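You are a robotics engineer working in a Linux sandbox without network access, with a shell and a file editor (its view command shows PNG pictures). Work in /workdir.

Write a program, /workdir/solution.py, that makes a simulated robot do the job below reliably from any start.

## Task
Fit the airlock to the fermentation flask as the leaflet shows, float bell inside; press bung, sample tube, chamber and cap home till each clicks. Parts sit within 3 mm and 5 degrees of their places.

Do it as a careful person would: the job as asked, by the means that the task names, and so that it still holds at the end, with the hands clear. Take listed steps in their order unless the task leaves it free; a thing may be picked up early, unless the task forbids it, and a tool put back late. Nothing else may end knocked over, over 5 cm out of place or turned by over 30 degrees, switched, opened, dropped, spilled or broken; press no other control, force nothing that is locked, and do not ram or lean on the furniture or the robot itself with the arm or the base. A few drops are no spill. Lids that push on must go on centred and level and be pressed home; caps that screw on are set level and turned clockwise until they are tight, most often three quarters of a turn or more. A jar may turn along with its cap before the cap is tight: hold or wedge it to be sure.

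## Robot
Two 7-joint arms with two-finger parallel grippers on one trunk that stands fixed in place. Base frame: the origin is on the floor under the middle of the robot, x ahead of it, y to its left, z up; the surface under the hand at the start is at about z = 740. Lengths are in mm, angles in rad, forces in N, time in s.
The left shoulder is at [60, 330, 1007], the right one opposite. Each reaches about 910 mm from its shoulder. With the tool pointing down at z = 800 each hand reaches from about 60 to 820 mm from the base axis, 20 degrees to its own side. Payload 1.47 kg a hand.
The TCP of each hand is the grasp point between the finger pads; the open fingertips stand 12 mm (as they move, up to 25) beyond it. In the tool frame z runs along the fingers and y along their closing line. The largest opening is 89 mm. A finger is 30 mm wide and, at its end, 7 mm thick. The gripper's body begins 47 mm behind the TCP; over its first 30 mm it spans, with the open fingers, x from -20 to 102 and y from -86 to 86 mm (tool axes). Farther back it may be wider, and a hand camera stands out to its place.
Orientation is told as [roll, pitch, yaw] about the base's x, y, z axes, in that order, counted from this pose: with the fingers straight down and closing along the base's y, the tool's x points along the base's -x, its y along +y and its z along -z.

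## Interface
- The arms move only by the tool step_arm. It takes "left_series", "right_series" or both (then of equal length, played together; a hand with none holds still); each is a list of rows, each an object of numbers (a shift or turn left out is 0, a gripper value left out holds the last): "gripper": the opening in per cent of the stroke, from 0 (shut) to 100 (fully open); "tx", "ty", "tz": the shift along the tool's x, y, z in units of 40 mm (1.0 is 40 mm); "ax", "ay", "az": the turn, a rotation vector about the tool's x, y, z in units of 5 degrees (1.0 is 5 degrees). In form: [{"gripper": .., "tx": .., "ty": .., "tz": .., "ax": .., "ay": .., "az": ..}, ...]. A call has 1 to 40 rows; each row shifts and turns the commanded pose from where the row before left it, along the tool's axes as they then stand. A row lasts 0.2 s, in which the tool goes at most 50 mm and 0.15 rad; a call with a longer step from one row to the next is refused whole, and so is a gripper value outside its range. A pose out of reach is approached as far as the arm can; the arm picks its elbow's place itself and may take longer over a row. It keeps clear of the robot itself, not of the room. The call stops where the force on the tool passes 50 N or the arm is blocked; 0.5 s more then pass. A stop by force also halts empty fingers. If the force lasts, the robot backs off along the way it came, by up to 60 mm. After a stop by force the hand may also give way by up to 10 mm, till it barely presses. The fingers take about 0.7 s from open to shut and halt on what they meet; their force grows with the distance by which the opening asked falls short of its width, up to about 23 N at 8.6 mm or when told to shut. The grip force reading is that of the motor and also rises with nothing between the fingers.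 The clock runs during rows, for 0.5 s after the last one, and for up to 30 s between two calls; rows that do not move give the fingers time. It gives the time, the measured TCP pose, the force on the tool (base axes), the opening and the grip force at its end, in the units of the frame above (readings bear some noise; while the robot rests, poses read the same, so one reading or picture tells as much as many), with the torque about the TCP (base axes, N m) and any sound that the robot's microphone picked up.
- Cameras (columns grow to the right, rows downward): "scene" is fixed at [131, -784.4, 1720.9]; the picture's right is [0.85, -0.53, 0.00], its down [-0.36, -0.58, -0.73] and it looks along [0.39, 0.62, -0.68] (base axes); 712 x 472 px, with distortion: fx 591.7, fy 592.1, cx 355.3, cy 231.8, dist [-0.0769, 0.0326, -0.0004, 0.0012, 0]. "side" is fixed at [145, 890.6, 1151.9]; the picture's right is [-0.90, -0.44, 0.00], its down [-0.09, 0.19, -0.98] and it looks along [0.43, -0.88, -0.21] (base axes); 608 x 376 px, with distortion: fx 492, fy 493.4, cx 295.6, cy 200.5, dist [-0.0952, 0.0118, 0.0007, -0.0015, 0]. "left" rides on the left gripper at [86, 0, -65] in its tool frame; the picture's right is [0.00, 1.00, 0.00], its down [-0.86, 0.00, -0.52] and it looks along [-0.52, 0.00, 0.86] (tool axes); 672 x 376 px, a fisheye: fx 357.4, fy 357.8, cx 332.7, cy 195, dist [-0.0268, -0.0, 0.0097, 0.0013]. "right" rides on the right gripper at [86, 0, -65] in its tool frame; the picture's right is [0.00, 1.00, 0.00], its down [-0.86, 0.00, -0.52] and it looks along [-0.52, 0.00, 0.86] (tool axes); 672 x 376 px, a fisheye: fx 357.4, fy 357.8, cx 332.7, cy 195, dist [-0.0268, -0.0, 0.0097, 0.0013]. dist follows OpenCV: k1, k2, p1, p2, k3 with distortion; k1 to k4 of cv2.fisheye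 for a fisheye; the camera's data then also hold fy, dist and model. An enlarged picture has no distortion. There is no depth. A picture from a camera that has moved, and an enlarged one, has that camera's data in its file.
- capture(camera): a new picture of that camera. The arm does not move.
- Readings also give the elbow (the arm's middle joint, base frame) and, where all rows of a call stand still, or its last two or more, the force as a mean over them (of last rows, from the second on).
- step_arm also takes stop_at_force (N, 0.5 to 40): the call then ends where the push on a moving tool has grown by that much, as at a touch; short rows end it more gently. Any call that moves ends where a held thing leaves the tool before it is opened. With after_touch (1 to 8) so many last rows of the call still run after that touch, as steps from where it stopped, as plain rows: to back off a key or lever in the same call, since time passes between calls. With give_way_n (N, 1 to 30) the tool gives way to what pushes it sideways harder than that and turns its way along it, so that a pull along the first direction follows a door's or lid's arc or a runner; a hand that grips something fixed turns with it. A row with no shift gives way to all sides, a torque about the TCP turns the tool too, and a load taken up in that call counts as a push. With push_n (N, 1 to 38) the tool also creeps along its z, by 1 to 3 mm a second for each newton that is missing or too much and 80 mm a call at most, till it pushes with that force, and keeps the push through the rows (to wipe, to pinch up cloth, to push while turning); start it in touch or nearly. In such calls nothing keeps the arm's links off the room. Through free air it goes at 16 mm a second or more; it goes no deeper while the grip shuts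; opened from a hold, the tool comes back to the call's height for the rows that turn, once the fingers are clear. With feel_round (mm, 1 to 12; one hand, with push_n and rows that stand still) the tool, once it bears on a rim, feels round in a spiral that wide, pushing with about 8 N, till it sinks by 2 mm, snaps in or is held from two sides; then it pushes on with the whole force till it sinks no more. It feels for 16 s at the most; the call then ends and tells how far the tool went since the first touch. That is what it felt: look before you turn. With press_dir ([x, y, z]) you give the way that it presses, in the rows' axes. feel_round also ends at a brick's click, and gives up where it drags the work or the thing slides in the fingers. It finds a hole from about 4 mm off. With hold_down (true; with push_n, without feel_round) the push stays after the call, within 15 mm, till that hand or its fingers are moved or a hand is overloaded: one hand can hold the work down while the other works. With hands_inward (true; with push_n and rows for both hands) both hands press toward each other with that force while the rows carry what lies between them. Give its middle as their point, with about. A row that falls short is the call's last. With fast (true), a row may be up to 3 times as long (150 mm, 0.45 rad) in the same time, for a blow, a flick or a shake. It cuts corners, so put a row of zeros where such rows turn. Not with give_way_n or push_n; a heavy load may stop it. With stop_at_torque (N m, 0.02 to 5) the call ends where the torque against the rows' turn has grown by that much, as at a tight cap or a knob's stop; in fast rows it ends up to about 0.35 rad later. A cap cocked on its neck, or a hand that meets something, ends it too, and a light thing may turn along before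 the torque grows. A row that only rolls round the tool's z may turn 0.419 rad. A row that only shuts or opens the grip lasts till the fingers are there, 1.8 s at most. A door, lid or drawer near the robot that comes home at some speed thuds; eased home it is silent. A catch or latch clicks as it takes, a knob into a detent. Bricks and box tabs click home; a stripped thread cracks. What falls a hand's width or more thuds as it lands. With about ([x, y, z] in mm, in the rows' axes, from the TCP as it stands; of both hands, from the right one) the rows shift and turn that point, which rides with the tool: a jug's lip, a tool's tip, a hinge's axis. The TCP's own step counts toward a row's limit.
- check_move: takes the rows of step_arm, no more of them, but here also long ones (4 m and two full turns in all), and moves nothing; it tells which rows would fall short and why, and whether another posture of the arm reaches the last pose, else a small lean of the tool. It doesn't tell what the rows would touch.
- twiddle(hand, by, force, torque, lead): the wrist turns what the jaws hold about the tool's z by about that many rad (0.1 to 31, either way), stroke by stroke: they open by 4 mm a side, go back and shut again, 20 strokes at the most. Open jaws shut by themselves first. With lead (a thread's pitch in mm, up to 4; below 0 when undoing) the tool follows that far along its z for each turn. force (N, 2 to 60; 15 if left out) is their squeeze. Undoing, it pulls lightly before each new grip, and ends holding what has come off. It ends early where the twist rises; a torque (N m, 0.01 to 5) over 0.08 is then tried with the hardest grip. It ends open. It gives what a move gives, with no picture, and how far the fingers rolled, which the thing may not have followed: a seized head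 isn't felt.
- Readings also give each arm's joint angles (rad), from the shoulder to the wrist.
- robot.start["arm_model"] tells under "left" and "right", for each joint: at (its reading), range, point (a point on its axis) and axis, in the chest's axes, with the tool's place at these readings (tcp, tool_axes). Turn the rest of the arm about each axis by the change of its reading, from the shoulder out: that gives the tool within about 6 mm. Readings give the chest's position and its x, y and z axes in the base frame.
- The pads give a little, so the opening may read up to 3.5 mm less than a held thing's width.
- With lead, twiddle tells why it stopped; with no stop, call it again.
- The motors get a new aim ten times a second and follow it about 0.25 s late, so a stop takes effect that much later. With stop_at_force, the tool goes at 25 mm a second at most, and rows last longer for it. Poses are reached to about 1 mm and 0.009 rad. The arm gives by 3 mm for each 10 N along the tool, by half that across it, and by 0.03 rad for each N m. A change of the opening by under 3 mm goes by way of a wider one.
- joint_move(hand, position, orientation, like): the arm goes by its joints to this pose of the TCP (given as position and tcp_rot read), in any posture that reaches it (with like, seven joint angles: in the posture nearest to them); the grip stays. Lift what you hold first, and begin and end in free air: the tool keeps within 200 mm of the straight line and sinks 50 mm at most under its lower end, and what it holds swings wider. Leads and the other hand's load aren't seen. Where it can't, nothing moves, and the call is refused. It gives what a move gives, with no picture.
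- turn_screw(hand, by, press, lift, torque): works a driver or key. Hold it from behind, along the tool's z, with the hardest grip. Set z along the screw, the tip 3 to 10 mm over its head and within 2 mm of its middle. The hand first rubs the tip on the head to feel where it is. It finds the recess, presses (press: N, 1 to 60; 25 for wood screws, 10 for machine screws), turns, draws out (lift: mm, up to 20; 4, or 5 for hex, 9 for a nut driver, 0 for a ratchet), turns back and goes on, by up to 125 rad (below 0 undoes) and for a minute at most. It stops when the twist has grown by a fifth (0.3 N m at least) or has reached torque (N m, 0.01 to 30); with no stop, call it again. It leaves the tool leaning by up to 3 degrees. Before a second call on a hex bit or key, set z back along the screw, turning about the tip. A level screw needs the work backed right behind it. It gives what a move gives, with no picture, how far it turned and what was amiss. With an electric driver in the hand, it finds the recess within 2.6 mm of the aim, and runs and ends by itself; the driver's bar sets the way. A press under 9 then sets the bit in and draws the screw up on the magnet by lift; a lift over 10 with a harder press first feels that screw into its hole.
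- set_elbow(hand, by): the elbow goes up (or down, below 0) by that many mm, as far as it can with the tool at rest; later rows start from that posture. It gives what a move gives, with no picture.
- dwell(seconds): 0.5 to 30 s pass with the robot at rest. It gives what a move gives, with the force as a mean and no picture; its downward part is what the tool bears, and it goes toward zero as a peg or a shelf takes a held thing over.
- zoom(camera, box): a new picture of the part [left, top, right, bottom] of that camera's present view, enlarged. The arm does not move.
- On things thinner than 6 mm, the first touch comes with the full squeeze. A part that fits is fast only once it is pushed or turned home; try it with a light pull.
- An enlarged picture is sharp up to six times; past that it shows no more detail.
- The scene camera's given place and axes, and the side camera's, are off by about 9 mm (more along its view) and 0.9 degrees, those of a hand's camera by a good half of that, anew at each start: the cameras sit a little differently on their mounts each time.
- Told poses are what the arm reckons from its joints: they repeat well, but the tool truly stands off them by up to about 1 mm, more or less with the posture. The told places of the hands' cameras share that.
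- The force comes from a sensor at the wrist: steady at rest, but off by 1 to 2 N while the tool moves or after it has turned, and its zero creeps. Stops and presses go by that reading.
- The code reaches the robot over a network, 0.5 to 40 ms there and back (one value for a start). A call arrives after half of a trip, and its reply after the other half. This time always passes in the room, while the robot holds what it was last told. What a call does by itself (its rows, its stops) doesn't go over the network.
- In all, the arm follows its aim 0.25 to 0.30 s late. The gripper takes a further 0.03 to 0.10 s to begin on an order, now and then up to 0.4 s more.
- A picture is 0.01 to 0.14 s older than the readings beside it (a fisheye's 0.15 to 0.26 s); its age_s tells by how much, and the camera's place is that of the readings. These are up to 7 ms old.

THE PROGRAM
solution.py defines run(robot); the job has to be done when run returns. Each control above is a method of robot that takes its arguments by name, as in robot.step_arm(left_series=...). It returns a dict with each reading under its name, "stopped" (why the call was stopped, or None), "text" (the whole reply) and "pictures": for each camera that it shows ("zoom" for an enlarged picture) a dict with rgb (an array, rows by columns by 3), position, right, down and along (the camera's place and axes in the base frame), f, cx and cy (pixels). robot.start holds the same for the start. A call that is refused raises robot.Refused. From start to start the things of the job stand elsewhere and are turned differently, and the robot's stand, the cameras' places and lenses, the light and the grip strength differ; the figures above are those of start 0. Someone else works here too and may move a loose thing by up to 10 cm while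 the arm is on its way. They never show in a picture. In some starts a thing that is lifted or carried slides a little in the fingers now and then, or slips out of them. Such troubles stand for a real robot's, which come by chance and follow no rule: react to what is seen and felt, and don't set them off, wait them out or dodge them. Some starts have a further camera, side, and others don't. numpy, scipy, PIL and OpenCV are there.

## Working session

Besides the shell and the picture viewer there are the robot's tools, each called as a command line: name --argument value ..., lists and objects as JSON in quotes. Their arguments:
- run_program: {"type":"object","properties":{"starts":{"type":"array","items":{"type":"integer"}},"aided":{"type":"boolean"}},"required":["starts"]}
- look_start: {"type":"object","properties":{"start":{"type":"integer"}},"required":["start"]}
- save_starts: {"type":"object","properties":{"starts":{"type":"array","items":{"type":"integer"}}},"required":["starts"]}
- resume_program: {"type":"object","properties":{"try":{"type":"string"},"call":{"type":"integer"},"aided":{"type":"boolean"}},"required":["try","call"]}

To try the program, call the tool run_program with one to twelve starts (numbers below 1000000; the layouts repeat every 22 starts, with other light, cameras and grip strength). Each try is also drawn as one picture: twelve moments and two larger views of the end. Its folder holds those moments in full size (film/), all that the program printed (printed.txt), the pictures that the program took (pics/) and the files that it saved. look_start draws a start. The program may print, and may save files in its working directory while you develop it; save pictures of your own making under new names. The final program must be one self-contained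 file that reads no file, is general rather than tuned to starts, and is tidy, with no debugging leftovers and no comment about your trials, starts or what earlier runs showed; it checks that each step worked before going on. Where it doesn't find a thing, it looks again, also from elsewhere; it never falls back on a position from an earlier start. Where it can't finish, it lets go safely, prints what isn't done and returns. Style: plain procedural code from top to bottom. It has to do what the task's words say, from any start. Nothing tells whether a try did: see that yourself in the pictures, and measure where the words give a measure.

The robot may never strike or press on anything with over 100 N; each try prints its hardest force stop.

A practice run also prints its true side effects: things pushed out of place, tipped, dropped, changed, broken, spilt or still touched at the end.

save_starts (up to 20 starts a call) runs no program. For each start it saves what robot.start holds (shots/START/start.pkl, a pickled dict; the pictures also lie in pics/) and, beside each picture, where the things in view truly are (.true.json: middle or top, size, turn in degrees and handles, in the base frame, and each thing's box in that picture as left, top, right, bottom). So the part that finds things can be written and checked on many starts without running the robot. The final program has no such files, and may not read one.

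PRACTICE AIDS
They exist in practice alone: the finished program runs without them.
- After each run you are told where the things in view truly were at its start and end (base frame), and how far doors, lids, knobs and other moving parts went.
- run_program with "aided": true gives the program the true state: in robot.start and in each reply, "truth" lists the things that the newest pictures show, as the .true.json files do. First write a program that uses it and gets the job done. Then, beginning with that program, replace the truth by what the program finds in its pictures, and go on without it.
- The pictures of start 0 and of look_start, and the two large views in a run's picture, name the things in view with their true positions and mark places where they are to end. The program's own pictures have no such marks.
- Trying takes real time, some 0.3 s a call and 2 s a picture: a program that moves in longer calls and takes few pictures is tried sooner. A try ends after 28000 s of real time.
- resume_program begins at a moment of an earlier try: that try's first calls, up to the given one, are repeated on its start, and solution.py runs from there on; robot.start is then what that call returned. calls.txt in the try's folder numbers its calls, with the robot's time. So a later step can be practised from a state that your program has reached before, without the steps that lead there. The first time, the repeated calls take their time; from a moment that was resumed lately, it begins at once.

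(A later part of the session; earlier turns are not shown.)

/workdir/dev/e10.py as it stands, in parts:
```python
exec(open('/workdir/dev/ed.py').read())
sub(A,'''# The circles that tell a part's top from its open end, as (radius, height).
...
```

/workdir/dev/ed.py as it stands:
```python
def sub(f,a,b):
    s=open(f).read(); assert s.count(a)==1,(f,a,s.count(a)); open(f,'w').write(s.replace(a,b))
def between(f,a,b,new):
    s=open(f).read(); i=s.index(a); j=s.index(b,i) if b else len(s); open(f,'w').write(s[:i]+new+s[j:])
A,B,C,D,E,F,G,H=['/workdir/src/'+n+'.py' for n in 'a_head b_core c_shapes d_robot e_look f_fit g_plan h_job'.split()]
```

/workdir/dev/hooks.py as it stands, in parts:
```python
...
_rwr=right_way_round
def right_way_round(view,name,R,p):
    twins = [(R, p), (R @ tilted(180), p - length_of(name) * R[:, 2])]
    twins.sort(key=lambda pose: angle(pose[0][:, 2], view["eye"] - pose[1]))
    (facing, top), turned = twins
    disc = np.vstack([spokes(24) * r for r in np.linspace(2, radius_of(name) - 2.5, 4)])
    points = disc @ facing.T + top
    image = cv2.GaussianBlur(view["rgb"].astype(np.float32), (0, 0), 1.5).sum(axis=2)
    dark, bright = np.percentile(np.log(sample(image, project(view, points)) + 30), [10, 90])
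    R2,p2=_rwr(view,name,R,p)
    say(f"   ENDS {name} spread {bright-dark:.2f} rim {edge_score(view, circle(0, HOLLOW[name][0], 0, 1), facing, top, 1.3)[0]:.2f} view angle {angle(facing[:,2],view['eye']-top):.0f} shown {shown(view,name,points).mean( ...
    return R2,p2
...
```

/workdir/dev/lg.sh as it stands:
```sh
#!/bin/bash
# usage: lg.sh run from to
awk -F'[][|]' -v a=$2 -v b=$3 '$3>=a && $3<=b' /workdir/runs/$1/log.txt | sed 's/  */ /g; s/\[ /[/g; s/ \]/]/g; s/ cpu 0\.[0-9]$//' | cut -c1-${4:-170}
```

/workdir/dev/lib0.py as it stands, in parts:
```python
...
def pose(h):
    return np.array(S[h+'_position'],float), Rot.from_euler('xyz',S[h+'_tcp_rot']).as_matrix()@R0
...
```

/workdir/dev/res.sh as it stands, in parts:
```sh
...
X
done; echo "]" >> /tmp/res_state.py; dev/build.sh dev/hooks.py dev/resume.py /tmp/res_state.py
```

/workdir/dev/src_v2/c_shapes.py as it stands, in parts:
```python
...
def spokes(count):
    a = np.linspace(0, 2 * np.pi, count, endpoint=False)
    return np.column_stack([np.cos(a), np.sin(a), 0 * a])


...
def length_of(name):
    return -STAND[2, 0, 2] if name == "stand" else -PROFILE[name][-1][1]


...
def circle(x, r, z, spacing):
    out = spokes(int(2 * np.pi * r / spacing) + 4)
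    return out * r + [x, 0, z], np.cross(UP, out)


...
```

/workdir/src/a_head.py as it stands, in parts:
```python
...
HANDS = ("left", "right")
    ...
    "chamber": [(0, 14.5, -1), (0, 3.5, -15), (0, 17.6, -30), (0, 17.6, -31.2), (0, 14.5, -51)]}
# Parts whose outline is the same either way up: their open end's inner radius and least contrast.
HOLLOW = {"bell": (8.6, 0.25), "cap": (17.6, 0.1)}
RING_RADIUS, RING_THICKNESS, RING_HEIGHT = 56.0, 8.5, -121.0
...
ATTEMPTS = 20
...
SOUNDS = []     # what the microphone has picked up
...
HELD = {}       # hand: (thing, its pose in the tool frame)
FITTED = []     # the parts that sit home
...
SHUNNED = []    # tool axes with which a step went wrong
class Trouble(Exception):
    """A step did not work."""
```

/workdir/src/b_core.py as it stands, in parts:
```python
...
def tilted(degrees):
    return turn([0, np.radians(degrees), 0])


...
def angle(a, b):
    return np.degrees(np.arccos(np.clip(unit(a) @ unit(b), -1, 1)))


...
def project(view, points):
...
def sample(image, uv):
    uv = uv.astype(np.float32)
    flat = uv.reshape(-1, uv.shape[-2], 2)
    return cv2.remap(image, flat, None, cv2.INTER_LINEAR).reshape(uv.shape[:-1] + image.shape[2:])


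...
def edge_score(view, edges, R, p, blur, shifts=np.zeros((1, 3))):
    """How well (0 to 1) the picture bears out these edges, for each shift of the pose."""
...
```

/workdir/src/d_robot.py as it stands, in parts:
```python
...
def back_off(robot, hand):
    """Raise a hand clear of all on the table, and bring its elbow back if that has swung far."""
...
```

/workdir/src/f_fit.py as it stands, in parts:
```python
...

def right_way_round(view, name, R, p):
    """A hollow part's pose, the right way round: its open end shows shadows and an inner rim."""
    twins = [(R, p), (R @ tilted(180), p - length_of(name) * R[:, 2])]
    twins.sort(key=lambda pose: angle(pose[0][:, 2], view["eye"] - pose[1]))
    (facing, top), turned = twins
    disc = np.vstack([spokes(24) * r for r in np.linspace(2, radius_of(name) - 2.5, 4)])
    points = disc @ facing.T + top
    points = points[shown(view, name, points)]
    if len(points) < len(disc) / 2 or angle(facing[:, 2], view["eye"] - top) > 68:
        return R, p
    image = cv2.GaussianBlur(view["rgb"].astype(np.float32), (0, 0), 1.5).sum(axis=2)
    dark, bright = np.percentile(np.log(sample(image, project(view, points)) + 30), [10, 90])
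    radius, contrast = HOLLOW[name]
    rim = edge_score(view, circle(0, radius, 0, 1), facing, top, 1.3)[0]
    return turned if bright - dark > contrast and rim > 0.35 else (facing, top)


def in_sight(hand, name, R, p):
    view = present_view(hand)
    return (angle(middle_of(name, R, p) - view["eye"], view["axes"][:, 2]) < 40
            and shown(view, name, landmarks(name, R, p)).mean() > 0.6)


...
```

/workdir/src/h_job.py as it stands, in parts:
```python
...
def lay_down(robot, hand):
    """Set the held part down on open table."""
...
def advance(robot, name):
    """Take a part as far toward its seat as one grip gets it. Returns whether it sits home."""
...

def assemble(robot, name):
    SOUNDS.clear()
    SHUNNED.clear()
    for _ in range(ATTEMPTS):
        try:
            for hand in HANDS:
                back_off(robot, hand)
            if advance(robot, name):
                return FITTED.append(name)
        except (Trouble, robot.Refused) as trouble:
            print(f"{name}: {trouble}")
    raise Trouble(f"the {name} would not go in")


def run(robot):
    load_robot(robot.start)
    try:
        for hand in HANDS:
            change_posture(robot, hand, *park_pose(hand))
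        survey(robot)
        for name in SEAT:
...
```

```bash
cd /workdir && python3 - <<'E'
exec(open('dev/ed.py').read())
sub(A,"""# Parts whose outline is the same either way up: their open end's inner radius and least contrast.
HOLLOW = {"bell": (8.6, 0.25), "cap": (17.6, 0.1)}""","""# The parts whose outline is the same either way up.
HOLLOW = ("bell", "cap")""")
between(F,"def right_way_round","def in_sight",'''def right_way_round(view, name, R, p):
    """A hollow part's pose, turned end for end if the end that faces the camera calls for it.

    The cap's open end shows an inner rim, and the bell's is much darker in places.
    """
    twins = [(R, p), (R @ tilted(180), p - length_of(name) * R[:, 2])]
    facing, turned = sorted(twins, key=lambda pose: angle(pose[0][:, 2], view["eye"] - pose[1]))
    if name == "cap":
        hollow = edge_score(view, circle(0, 17.6, -1.4, 1), *facing, 1.3)[0] > 0.5
    else:
        disc = np.vstack([spokes(24) * r for r in (2, 4, 6, 8)]) @ facing[0].T + facing[1]
        image = cv2.GaussianBlur(view["rgb"].astype(np.float32), (0, 0), 1.5).sum(axis=2)
        dark, bright = np.percentile(sample(image, project(view, disc)) + 30, [10, 90])
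        hollow = bright > 1.3 * dark
    return turned if hollow else facing


''')
between(H,"def assemble","def run",'''def assemble(robot, name):
    """Fit a part. If one grip fails again and again, set the part down and take another."""
    SOUNDS.clear()
    SHUNNED.clear()
    failures = 0
    for _ in range(ATTEMPTS):
        failures = failures + 1 if HELD else 0
        try:
            for hand in HANDS:
                back_off(robot, hand)
                if hand in HELD and failures > 2:
                    lay_down(robot, hand)
            if advance(robot, name):
                return FITTED.append(name)
        except (Trouble, robot.Refused) as trouble:
            print(f"{name}: {trouble}")
    raise Trouble(f"the {name} would not go in")


''')
s=open('dev/hooks.py').read()
s=s.replace("circle(0, HOLLOW[name][0], 0, 1)","circle(0, 17.6, -1.4, 1)")
open('dev/hooks.py','w').write(s)
E
dev/lg.sh 031_start19 54 92 170 | grep -v "rest"
```

```text
[77|56] joint_move right [-0.7 -0.4 -0. 2. -0. 1.4 0.1]
[80|57] SWEEP left from [0.6 -0.3 0. 2.4 -0. 0.3 0.] to [0.8 -0.2 -0. 2.1 -0.5 0.9 1.1] is [-0.3 -0.4 1. 2.1 -0. 0.8 0.7] aim [451.7 13.7 1070.] miss [0.2 0.7 0.4] 0
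[80|59] fit17 bung 0.66 n295 [532. -38.9 770.3] d[1.3 -3.8 4.3] tilt 67.9 err [-0.6 -0.5 0.2] tilt 68
[80|60] fit18 bung 0.69 n295 [532.2 -38.9 770.4] d[0.2 0. 0.1] tilt 67.8 err [-0.4 -0.5 0.4] tilt 68
[80|61] fit19 bung 0.22 n233 [566.8 -98.1 921.1] d[1.3 -1.1 -0.] tilt 0.1 err [43.8 -71. 141.1] tilt 68
[80|61] plan_grasp ['bung'] -> right az -54 tilt 53 lean 120 reach 34 open 70 cpu 1.6
[94|64] SWEEP right from [-0.7 -0.4 -0. 2. -0. 1.4 0.] to [0.8 -0.2 -0. 2.1 -0.5 0.9 1.] is [-0.3 -0.3 0.9 2.1 -0.1 0.8 0.8] aim [481.9 -27.5 1070.] miss [-1.4 0.3 -1.1] 
[94|65] fit20 flask 0.74 n230 [565. -95.6 905.] d[-0.5 1.5 -0.1] tilt 0.0 err [-1. -0.6 0.5] tilt 0
[94|66] fit21 stand 0.89 n282 [711.9 -236.2 874.9] d[-0.2 -0.3 -0.1] tilt 0.0 err [-1.1 -1.2 0.4] tilt 0
[97|67] SWEEP right from [0.8 -0.2 -0. 2.1 -0.5 0.9 1.] to [1. 0.7 -0. 1.4 -0.8 1.6 2.] is [0.5 0.8 0.7 1.3 -1.2 1.9 2.2] aim [492.6 29. 930.7] miss [-0.1 0.1 -0.5] 0
[99|68] SWEEP right from [1. 0.7 -0. 1.4 -0.8 1.6 2.] to [1. 0.8 -0. 1.4 -0.8 1.5 2.2] is [0.6 1. 0.7 1.4 -1.2 1.8 2.3] aim [492.6 29. 820.7] miss [0.3 -0.3 -0.] 0
[99|69] fit22 bung 0.82 n286 [532.9 -38.5 770.1] d[0.8 0.4 -0.] tilt 68.2 err [0.4 -0.1 0.2] tilt 68
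[102|70] tcp [515. -8.7 787.4] miss [-0. 0.2 -0.6] F [0. 0.1 -0.1] q [0.5 1. 0.7 1.5 -1.3 1.7 2.4]
[102|71] fit23 bung 0.70 n288 [532.7 -38.1 770.8] d[-0.3 0.4 0.5] tilt 67.4 err [0.2 0.3 0.6] tilt 68
[104|72] tcp [524.1 -26.3 773.2] miss [-0.2 -0.4 -0.] F [-0.1 0.1 0.1] q [0.4 1. 0.7 1.5 -1.3 1.7 2.4]
[104|73] fit24 bung 0.66 n266 [532.9 -38.5 770.3] d[0.3 -0.5 -0.6] tilt 67.6 err [0.5 -0.2 0.2] tilt 68
[105|74] tcp [525.1 -26.1 773.2] miss [0.5 0.3 0.5] F [-0.2 0. 0.1] q [0.4 1. 0.7 1.5 -1.3 1.7 2.4]
[111|77] top [533. -38.7 821.2] F [0.1 0.1 -0.7] 51.4
[111|78] MOVED flask (73, [566.0, -95.0, 822.0]) -> [570.0, -100.0, 822.0] 0
[111|78] fit25 bung 0.67 n243 [533. -39.1 821.] d[-0.1 -0.4 -0.2] tilt 67.9 err [0.5 -0.7 0.] tilt 68
[111|78] pick_up ['bung', 'right'] -> cpu 1.7
[113|79] SWEEP right from [0.9 0.7 -0. 1.6 -0.8 1.4 2.2] to [1.1 1. -0. 0.9 -0.7 1.8 2.2] is [0.9 1.1 0.6 0.9 -1.2 2. 2.4] aim [460. 120.1 874.3] miss [-0.4 -0.3 -0.8] 0
[115|80] SWEEP right from [1.1 1. -0. 0.9 -0.7 1.8 2.2] to [1.1 1.1 -0. 0.9 -0.7 1.7 2.3] is [0.8 1.2 0.7 0.9 -1.2 1.9 2.4] aim [460. 120.1 824.3] miss [0.4 -0.2 -0.2] 0
[118|81] top [467.6 107.5 770.3] F [0.8 -0.5 1.2] 51.4
[121|83] lay_down ['right'] ->
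[126|85] SWEEP right from [1.1 1. -0. 0.9 -0.7 1.8 2.2] to [1. 0.1 -0. 1.8 -0.5 1. 1.2] is [-0.2 0.3 1.4 1.7 -0.9 1.2 1.4] aim [426.9 107.5 1070.] miss [0.7 -0.3 -0.1] 0
[126|87] fit26 bung 0.77 n286 [469.4 109.4 770.3] d[-0. -0.7 0.2] tilt 67.9 err [-0.5 -0.1 0.3] tilt 68
[126|88] fit27 bung 0.78 n286 [469.5 109.2 770.4] d[0.1 -0.1 0.1] tilt 67.9 err [-0.4 -0.3 0.4] tilt 68
[126|88] plan_grasp ['bung'] -> left az -58 tilt 28 lean 40 reach 15 open 70 cpu 1.4
[135|90] SWEEP right from [1. 0.1 -0. 1.8 -0.5 1. 1.2] to [-0.7 -0.4 -0. 2. -0. 1.4 0.] is [-2.2 1.1 2.4 1.9 -0.9 1.9 0.8] aim [340. -590. 1150.] miss [0.3 -0.2 -1.9] 0
[140|91] SWEEP left from [-0.7 -0.4 -0. 2. -0. 1.4 0.] to [0.7 -0.5 0. 2.4 -0.4 0.9 0.9] is [-0.2 -0.7 0.7 2.4 0.3 0.8 0.3] aim [420.9 121.7 1070.] miss [-0.4 -0.4 -1.8] 
[140|92] fit28 flask 0.75 n230 [571.1 -102.5 903.2] d[6.2 -6.8 0.2] tilt 0.0 err [1.1 -2.5 -1.3] tilt 0
```

```bash
cd /workdir && ls && wc -l src/*.py && cat dev/build.sh && cat dev/drop.py && ls runs | tail -30
```

```text
dev
pics
runs
shots
solution.py
src
start0
  105 src/a_head.py
  173 src/b_core.py
  153 src/c_shapes.py
  301 src/d_robot.py
   59 src/e_look.py
  257 src/f_fit.py
  259 src/g_plan.py
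  319 src/h_job.py
 1626 total
#!/bin/bash
cd /workdir; cat src/[a-z]_*.py "$@" > solution.py; python3 -c "import ast;ast.parse(open('solution.py').read())"; wc -l solution.py


# forced drops (development only)
DROPPED=set(); RNG=[]
DROP_PARTS=("bung","tube","chamber","bell","cap")
_pick_up=pick_up
def pick_up(robot,name,hand,*a):
    _pick_up(robot,name,hand,*a)
    if not RNG: RNG.append(np.random.default_rng(int(abs(robot.start['left_position'][0]*1000+robot.start['right_position'][1]*10))+SALT))
    rng=RNG[0]
    if name in DROPPED or name not in DROP_PARTS: return
    DROPPED.add(name)
    tool,tcp=tool_pose(hand); tree=obstacles()
    for _ in range(60):
        R=tool_axes(bearing(np.cross(UP,tool[:,1]))+rng.uniform(-40,40),rng.uniform(-45,75))
        lean=angle((R@HELD[hand][1])[:,2],UP)
        p=np.array([rng.uniform(480,680),tcp[1]+rng.uniform(-130,130),TABLE+length_of(name)+rng.uniform(40,150)])
        if lean>15 and pose_costs(hand,R[None],p[None],[0,50*UP],60,tree,HELD[hand])[0]<6 and tree.query(p*[1,1,0]+[0,0,760])[0]>35: break
    else: return
    reach(robot,hand,R,p)
    say('FORCED DROP',name,p,f'lean {lean:.0f}')
    set_fingers(robot,hand,READINGS[hand+'_opening']+15)
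    lose_load(hand)
    raise Trouble('forced drop')
SALT=2
023_start0
023_start16
023_start17
023_start18
023_start20
023_start21
023_start3
023_start7
024_start1
024_start10
024_start11
024_start2
024_start4
024_start5
024_start8
024_start9
025_start11
026_start11
027_start9
028_start1
029_start2
030_start5
031_start12
031_start13
031_start14
031_start15
031_start16
031_start17
031_start19
031_start20
```

```bash
cd /workdir && cat src/a_head.py src/b_core.py src/c_shapes.py
```

```text
"""Fits an airlock to a fermentation flask: bung, sample tube, chamber, float bell, cap.

The hand cameras find each thing by its colour and fit its outline to the edges in an enlarged
picture. A pose is (R, p) in the base frame, in mm. A thing's own frame lies in the middle of its
top, with z up along its axis.
"""
from contextlib import suppress
from functools import partial

import cv2
import numpy as np
from scipy import ndimage
from scipy.spatial import cKDTree
from scipy.spatial.transform import Rotation

HANDS = ("left", "right")
SIDE = {"left": 1, "right": -1}
UP = np.array([0.0, 0.0, 1.0])
UPRIGHT = np.eye(3)
TABLE = 740.0
FAINT_EDGE = 0.012
# Costs in planning: of having to set a part down and grip it anew, and of what cannot be done.
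REGRIP, IMPOSSIBLE = 50.0, 1e3

# Round things as (radius, height) from the top down, and further circles as (x, radius, height).
PROFILE = {
    "flask": [(25.2, 0), (25.2, -40), (47, -112), (64.5, -117), (64.5, -125), (52, -165)],
    "bung": [(26, -0.6), (26, -16), (20.9, -16), (19.5, -32)],
    "tube": [(5.2, 0), (6.2, -1), (6.2, -22), (3, -22), (3, -143), (2, -144)],
    "chamber": [(17.5, 0), (17.5, -53), (6, -57), (6, -83), (8, -83), (8, -86), (5, -86),
                (3.5, -104)],
    "bell": [(9.5, 0), (10.5, -1), (10.5, -2.5), (10.5, -35)],
    "cap": [(20, 0), (21, -1), (21, -13)]}
CIRCLES = {
    "flask": [(0, 25.2, 0), (0, 22.4, 0)],
    "bung": [(-12.5, 4.7, 0), (-12.5, 3.2, -1.5), (10, 6.7, 0), (10, 5.2, -1.5),
             (-12.5, 3.2, -32), (10, 5.2, -32)],
    "chamber": [(0, 14.5, -1), (0, 3.5, -15), (0, 17.6, -30), (0, 17.6, -31.2), (0, 14.5, -51)]}
# The parts whose outline is the same either way up.
HOLLOW = ("bell", "cap")
RING_RADIUS, RING_THICKNESS, RING_HEIGHT = 56.0, 8.5, -121.0
# The stand's bar, post and foot as opposite corners, and how far its holes lie from its middle.
STAND = np.array([[(-55.3, -16, -16), (55.3, 16, 0)], [(-4, -16, -130), (4, 16, -16)],
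                  [(-60, -35, -135), (60, 35, -130)]])
STAND_HOLE = 35.0

# The parts in the leaflet's order: what each sits on, how far off its axis and above its top.
SEAT = {"bung": ("flask", 0, 16), "tube": ("bung", -12.5, 22), "chamber": ("bung", 10, 86),
        "bell": ("chamber", 0, -12), "cap": ("chamber", 0, 4.5)}
# How far below its top a part may be gripped, and how far the fingers may reach at its seat.
GRIP = {"bung": (8, 12), "tube": (11,), "chamber": (20, 7, 45), "bell": (5, 17, 29),
        "cap": (5.5, 9)}
FINGER_ROOM = {"bung": 15, "tube": 19, "bell": 10}
# The range of angles between the fingers and a part's axis at which it can be put in its seat.
LEANS = (-15, 75)
# The tilts at which a part can rest on the table, in degrees from upright.
RESTS = {"bung": (0, 68, 90, 180), "tube": (88.5,), "chamber": (90, 75, 180),
         "bell": (0, 90, 180), "cap": (0, 90, 180)}
# How far the top of a part stands above the stand's bar while it hangs there.
HANGING = {"tube": 22, "chamber": 86}

TABLE_COLOUR = np.array([95, 118, 140]) / 255
# The range of hue and the least saturation of the coloured things.
HUES = {"cap": (-20, 9, 0.42), "flask": (9, 33, 0.42), "bell": (33, 70, 0.42),
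        "tube": (95, 170, 0.33)}
LEAFLET_SLOPE = 1.6
GOOD_FIT = 0.45
ATTEMPTS = 20
THINGS = ("flask", "stand", "bung", "chamber", "tube", "bell", "cap")
# Further places on the table to look down on, each with the way that the hand points.
LOOKOUTS = [(620, 0, 0), (600, -260, 30), (600, 260, -30), (440, 0, 0), (440, -280, 0),
            (440, 280, 0), (740, -200, 40), (740, 200, -40), (600, 480, 0), (600, 0, 60)]

# The hand camera's nominal place and axes, and edges of the open +y finger, in the tool frame.
CAMERA_PLACE = np.array([86.4, 0.0, -64.7])
CAMERA_AXES = np.array([[0, -0.85609, -0.51683], [1, 0, 0], [0, -0.51683, 0.85609]])
FINGER_EDGES = np.array([[(15.71, 51.41, -2.5), (15.58, 51.48, 6.5)],
                         [(7.73, 58.38, -17.5), (7.81, 58.23, -2.5)],
                         [(14.73, 48.2, 10.47), (14.73, 50.8, 10.47)],
                         [(9.2, 44.52, 10.73), (-10.8, 44.48, 10.58)],
                         [(-14.92, 44.48, 4.5), (-15.01, 44.52, -13.5)]])
STROKE = 89.0
LEAST_BEND = 0.75
PARKING = np.array([340.0, 590.0, 1150.0])
# Balls that cover the forearm and the wrist. From the wrist's joint: mm toward the elbow,
# mm outward, share of the way to the hand, and the radius.
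ARM_BALLS = np.array([(300, -10, 0, 55), (260, 65, 0, 48), (240, 0, 0, 50), (180, 0, 0, 50),
                      (150, 10, 0, 50), (120, 25, 0, 48), (90, 35, 0, 48), (60, 45, 0, 48),
                      (30, 45, 0, 48), (0, 42, 0, 48), (0, 0, 0, 48), (0, -42, 0, 52),
                      (0, -45, 0.5, 52), (0, -30, 1, 55)])

READINGS = {}   # the robot's newest readings
SOUNDS = []     # what the microphone has picked up
ARMS = {}       # hand: its kinematic model
CAMERAS = {}    # hand: its camera's lens and true mount
PLACES = {}     # thing: its pose where it was last seen
LOST = set()    # things whose place is not known
HELD = {}       # hand: (thing, its pose in the tool frame)
FITTED = []     # the parts that sit home
CLUTTER = []    # points that fill whatever else stands on the table
SHUNNED = []    # tool axes with which a step went wrong


class Trouble(Exception):
    """A step did not work."""


# ---------------------------------------------------------------- geometry

def unit(v):
    return v / (np.linalg.norm(v, axis=-1, keepdims=True) + 1e-12)


def turn(rotvec):
    return cv2.Rodrigues(np.asarray(rotvec, float))[0]


def rotvec(R):
    return Rotation.from_matrix(R).as_rotvec()


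def heading(degrees):
    return np.array([np.cos(np.radians(degrees)), np.sin(np.radians(degrees)), 0.0])


def yawed(degrees):
    return turn(np.radians(degrees) * UP)


def tilted(degrees):
    return turn([0, np.radians(degrees), 0])


def bearing(v):
    return np.degrees(np.arctan2(v[1], v[0]))


def angle(a, b):
    return np.degrees(np.arccos(np.clip(unit(a) @ unit(b), -1, 1)))


def wrap(degrees):
    return (degrees + 180) % 360 - 180


def swing(a, b):
    """The least rotation that takes direction a to direction b."""
    axis = np.cross(a, b)
    if np.linalg.norm(axis) < 1e-6:
        axis = np.cross(a, [0.6, 0.8, 0.01])
    return turn(unit(axis) * np.radians(angle(a, b)))


def tool_axes(azimuth, tilt):
    """Fingers down and leaning out by tilt toward azimuth, camera on the far side."""
    out, c, s = heading(azimuth), np.cos(np.radians(tilt)), np.sin(np.radians(tilt))
    x, z = c * out + s * UP, s * out - c * UP
    return np.column_stack([x, np.cross(z, x), z])


def project(view, points):
    X = (points - view["eye"]) @ view["axes"]
    depth = np.maximum(X[..., 2], 1.0)
    scale = 1 / depth
    if view["dist"] is not None:
        r = np.hypot(X[..., 0], X[..., 1]) + 1e-9
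        t = np.arctan2(r, X[..., 2])
        scale = t * np.polyval([*view["dist"][::-1], 1], np.minimum(t, 1.4) ** 2) / r
    return X[..., :2] * scale[..., None] * view["focal"] + view["centre"]


def sight(view, uv):
    """Unit directions of the rays through these pixels."""
    xy = (np.asarray(uv, float) - view["centre"]) / view["focal"]
    if view["dist"] is not None:
        r = np.linalg.norm(xy, axis=-1, keepdims=True) + 1e-9
        t = r
        for _ in range(4):
            t = r / np.polyval([*view["dist"][::-1], 1], t ** 2)
        xy = xy * np.tan(t) / r
    return unit(np.concatenate([xy, np.ones_like(xy[..., :1])], -1)) @ view["axes"].T


def at_height(view, uv, z):
    ray = sight(view, uv)
    return view["eye"] + ray * (z - view["eye"][2]) / np.minimum(ray[..., 2:], -0.05)


def in_picture(view, uv, margin=2):
    h, w = view["rgb"].shape[:2]
    return ((uv[..., 0] > margin) & (uv[..., 0] < w - 1 - margin)
            & (uv[..., 1] > margin) & (uv[..., 1] < h - 1 - margin))


def sample(image, uv):
    uv = uv.astype(np.float32)
    flat = uv.reshape(-1, uv.shape[-2], 2)
    return cv2.remap(image, flat, None, cv2.INTER_LINEAR).reshape(uv.shape[:-1] + image.shape[2:])


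# ------------------------------------------------------------ edge fitting

def edge_strength(view, uv, normal, blur):
    """Contrast across the expected edges, less the contrast along them."""
    if blur not in view:
        image = cv2.GaussianBlur(np.log(view["rgb"].astype(np.float32) + 25), (0, 0), blur)
        view[blur] = [cv2.Sobel(image, -1, *d, scale=blur / 8) for d in ((1, 0), (0, 1))]
    gx, gy = (sample(g, uv) for g in view[blur])
    nx, ny = normal[..., :1], normal[..., 1:]
    across = np.linalg.norm(gx * nx + gy * ny, axis=-1)
    along = np.linalg.norm(gx * ny - gy * nx, axis=-1)
    return np.maximum(across - along, 0) * in_picture(view, uv)


def edges_in(view, points, tangents, R, p):
    uv = project(view, points @ R.T + p)
    along = unit(project(view, (points + 0.1 * tangents) @ R.T + p) - uv)
    return uv, along[:, ::-1] * [1, -1]


def edge_score(view, edges, R, p, blur, shifts=np.zeros((1, 3))):
    """How well (0 to 1) the picture bears out these edges, for each shift of the pose."""
    points, tangents = edges
    if len(points) < 8:
        return np.zeros(len(shifts))
    normal = edges_in(view, points, tangents, R, p)[1]
    strength = edge_strength(view, project(view, points @ R.T + p + shifts[:, None]), normal, blur)
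    return (strength / (strength + FAINT_EDGE)).mean(axis=1)


def refine(views, outline, R, p, freedom, reaches=(10, 6, 4, 2.5, 2.5)):
    """Pull a body's pose onto the edges in the views.

    outline(view, R, p) gives edge points and their tangents in the body's frame. Each row
    of freedom is a twist (shift, turn) that the pose may make, as large as its uncertainty.
    Returns the pose and the share of the outline that lies on an edge.
    """
    moved, share = np.zeros(len(freedom)), 0.0
    for reach in reaches:
        offsets = np.arange(-2 * reach, 2 * reach + 0.1, 0.5)
        slopes, misses, weights = [], [], []
        for view in views:
            points, tangents = outline(view, R, p)
            if len(points) < 8:
                continue
            uv, normal = edges_in(view, points, tangents, R, p)
            strength = edge_strength(view, uv[:, None] + offsets[:, None] * normal[:, None],
                                     normal[:, None], 1.3)
            mid = strength[:, 1:-1]
            peaks = np.sqrt(mid) * (mid >= strength[:, :-2]) * (mid > strength[:, 2:])
            k = (peaks * np.exp(-0.5 * (offsets[1:-1] / reach) ** 2)).argmax(axis=1) + 1
            a, b, c = (strength[np.arange(len(k)), k + d] for d in (-1, 0, 1))
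            misses.append(offsets[k] + np.clip(0.25 * (c - a) / (2 * b - a - c + 1e-9), -0.5, 0.5))
            weights.append(b / (b + FAINT_EDGE))
            arm = points @ R.T
            nudged = p + arm + 1e-3 * (freedom[:, None, :3] + np.cross(freedom[:, None, 3:], arm))
            slopes.append(1e3 * ((project(view, nudged) - uv) * normal).sum(-1).T)
        if not slopes:
            return R, p, 0.0
        J, miss, weight = np.vstack(slopes), np.concatenate(misses), np.concatenate(weights)
        step, trust = np.zeros(len(freedom)), min(0.25, 25 / len(J))
        for width in (1, 0.5, 0.3, 0.3):
            w = trust * weight / (1 + ((miss - J @ step) / (width * reach)) ** 2) ** 2
            step = np.linalg.solve(J.T * w @ J + np.eye(len(step)), J.T * w @ miss - moved)
        moved += step
        R, p = turn(step @ freedom[:, 3:]) @ R, p + step @ freedom[:, :3]
        share = np.mean((np.abs(miss - J @ step) < 2) & (weight > 0.4))
    return R, p, share


def twists(shifts=(), turns=()):
    return np.array([[*s, 0, 0, 0] for s in shifts] + [[0, 0, 0, *np.radians(t)] for t in turns])


def lattice(a, b, count):
    """A square grid of shifts from -a to a and from -b to b."""
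    k = np.linspace(-1, 1, count)
    return (k[:, None, None] * a + k[None, :, None] * b).reshape(-1, 3)


# ------------------------------------------------------------------ shapes

def spokes(count):
    a = np.linspace(0, 2 * np.pi, count, endpoint=False)
    return np.column_stack([np.cos(a), np.sin(a), 0 * a])


def segments(ends, count):
    """Points along straight edges, and their tangents."""
    k = ((np.arange(count) + 0.5) / count)[:, None, None]
    points = ends[:, 0] * (1 - k) + ends[:, 1] * k
    return points.reshape(-1, 3), np.tile(unit(ends[:, 1] - ends[:, 0]), (count, 1))


def length_of(name):
    return -STAND[2, 0, 2] if name == "stand" else -PROFILE[name][-1][1]


def radius_of(name):
    return STAND[2, 1, 0] if name == "stand" else max(r for r, _ in PROFILE[name])


def middle_of(name, R, p):
    return p - R[:, 2] * length_of(name) / 2


def width_at(name, depth):
    radii, heights = np.transpose(PROFILE[name])
    return 2 * np.interp(depth, -heights, radii)


def rest_height(name, tilt):
    """The height of the middle of a thing's top when it touches the table at this tilt."""
    radii, heights = np.transpose(PROFILE[name])
    return TABLE + (radii * np.sin(np.radians(tilt)) - heights * np.cos(np.radians(tilt))).max()


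def fingertip(opening):
    """How far the fingertips stand beyond the TCP."""
    return 25.3 - 54 * (1 - np.cos(np.arcsin(opening / 114.3 - 0.12)))


def finger_boxes(opening):
    y, tip = opening / 2, fingertip(opening)
    boxes = np.array([[(-16, y - 0.3, tip - 60), (16, y + 9, tip + 0.5)],
                      [(-10, y, tip - 60), (10, y + 16, tip - 10)],
                      [(-14, y - 5, -75), (14, y + 30, tip - 40)]])
    return np.vstack([boxes, boxes * [1, -1, 1]])


def behind_boxes(boxes, eye, points):
    t = (boxes[:, :, None] - eye) / (points - eye + 1e-9)
    return (t.min(axis=1).max(axis=-1) < np.minimum(t.max(axis=1).min(axis=-1), 1) - 1e-3).any(0)


def behind(name, eye, points):
    """Which points the thing hides from the eye, all in the thing's frame."""
    if name == "stand":
        return behind_boxes(STAND, eye, points)
    hidden, ray = np.zeros(len(points), bool), points - eye + 1e-9
    nearest = -(ray[:, :2] @ eye[:2]) / (ray[:, :2] ** 2).sum(axis=1)
    for (r0, z0), (r1, z1) in zip(PROFILE[name], PROFILE[name][1:]):
        if z0 > z1:
            ends = (np.array([[z0 - 0.1], [z1 + 0.1]]) - eye[2]) / ray[:, 2]
            t0, t1 = np.clip(np.sort(ends, axis=0), 0, 1)
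            passing = eye[:2] + np.clip(nearest, t0, t1)[:, None] * ray[:, :2]
            hidden |= (t1 > t0) & (np.linalg.norm(passing, axis=1) < min(r0, r1) - 0.1)
    return hidden


def circle(x, r, z, spacing):
    out = spokes(int(2 * np.pi * r / spacing) + 4)
    return out * r + [x, 0, z], np.cross(UP, out)


def round_edges(name, eye, spacing):
    """The circles of a round thing and its flanks as the eye sees them."""
    profile = PROFILE[name]
    edges = [circle(0, r, z, spacing) for r, z in profile]
    for (r0, z0), (r1, z1) in zip(profile, profile[1:]):
        if z0 - z1 > 3:
            cosine = (r0 + (r1 - r0) / (z1 - z0) * (eye[2] - z0)) / (np.hypot(*eye[:2]) + 1e-9)
            for sign in (-1, 1) if abs(cosine) < 1 else ():
                out = heading(bearing(eye) + sign * np.degrees(np.arccos(cosine)))
                steep = np.hypot(*eye[:2]) / np.linalg.norm(eye - z1 * UP)
                edges.append(segments(np.array([[r0 * out + z0 * UP, r1 * out + z1 * UP]]),
                                      int((z0 - z1) * steep / spacing) + 1))
    return edges


def ring_edges(eye, spacing):
    out = spokes(int(2 * np.pi * RING_RADIUS / spacing))
    core = RING_RADIUS * out + RING_HEIGHT * UP
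    a, b = ((eye - core) * out).sum(axis=1), eye[2] - RING_HEIGHT
    edges = []
    for sign in (-1, 1):
        t = np.arctan2(b, a) + sign * np.arccos(RING_THICKNESS / np.hypot(a, b))
        points = core + RING_THICKNESS * (np.cos(t)[:, None] * out + np.sin(t)[:, None] * UP)
        edges.append((points, np.cross(UP, out)))
    return edges


def stand_edges(spacing):
    edges = []
    for box, along in ((STAND[0], 0), (STAND[0], 1), (STAND[1], 2), (STAND[2], 0), (STAND[2], 1)):
        corners = [(i, j, k) for i in (0, 1) for j in (0, 1) for k in (0, 1)]
        ends = [[box[c, range(3)] for c in corners if c[along] == end] for end in (0, 1)]
        edges.append(segments(np.stack(ends, 1), int(np.ptp(box[:, along]) / spacing)))
    return edges


def shown(view, name, points):
    """Which points of a thing lie in the picture, hidden neither by fingers nor by other things."""
    tool, tcp = view["tool"]
    seen = in_picture(view, project(view, points))
    seen &= ~behind_boxes(view["fingers"], (view["eye"] - tcp) @ tool, (points - tcp) @ tool)
    for other, (R, p) in view["things"].items():
        if other not in (name, "flask") and (name, other) != ("bell", "chamber"):
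            seen &= ~behind(other, (view["eye"] - p) @ R, (points - p) @ R)
    return seen


def outline(name, view, R, p, count=60, holes=True):
    """The edges of a thing that show in a view, as points and tangents in its own frame."""
    eye, spacing = (view["eye"] - p) @ R, 2 * np.pi * radius_of(name) / count
    if name == "stand":
        edges = stand_edges(spacing)
    else:
        edges = ring_edges(eye, spacing) if name == "flask" else round_edges(name, eye, spacing)
    solid = sum(len(points) for points, _ in edges) * (name != "flask")
    for x, r, z in CIRCLES.get(name, []):
        facing = (eye[2] > z) == (z > -length_of(name) / 2)
        if (facing or name == "chamber") and (holes or x == 0):
            edges.append(circle(x, r, z, spacing))
    points, tangents = (np.vstack(e) for e in zip(*edges))
    seen = shown(view, name, points @ R.T + p)
    seen[:solid] &= ~behind(name, eye, points[:solid])
    return points[seen], tangents[seen]


def skin(name, spacing=3.0):
    """Points all over a thing's surface, in its own frame."""
    if name == "stand":
        grids = [np.meshgrid(*(np.linspace(a, b, int((b - a) / spacing) + 2) for a, b in box.T))
                 for box in STAND]
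        return np.vstack([np.stack(grid, -1).reshape(-1, 3) for grid in grids])
    profile, points = np.array([(0, 0)] + PROFILE[name] + [(0, -length_of(name))], float), []
    for a, b in zip(profile, profile[1:]):
        for r, z in np.linspace(a, b, int(np.linalg.norm(b - a) / spacing) + 2):
            points.append(spokes(int(2 * np.pi * r / spacing) + 1) * r + z * UP)
    return np.vstack(points)
```

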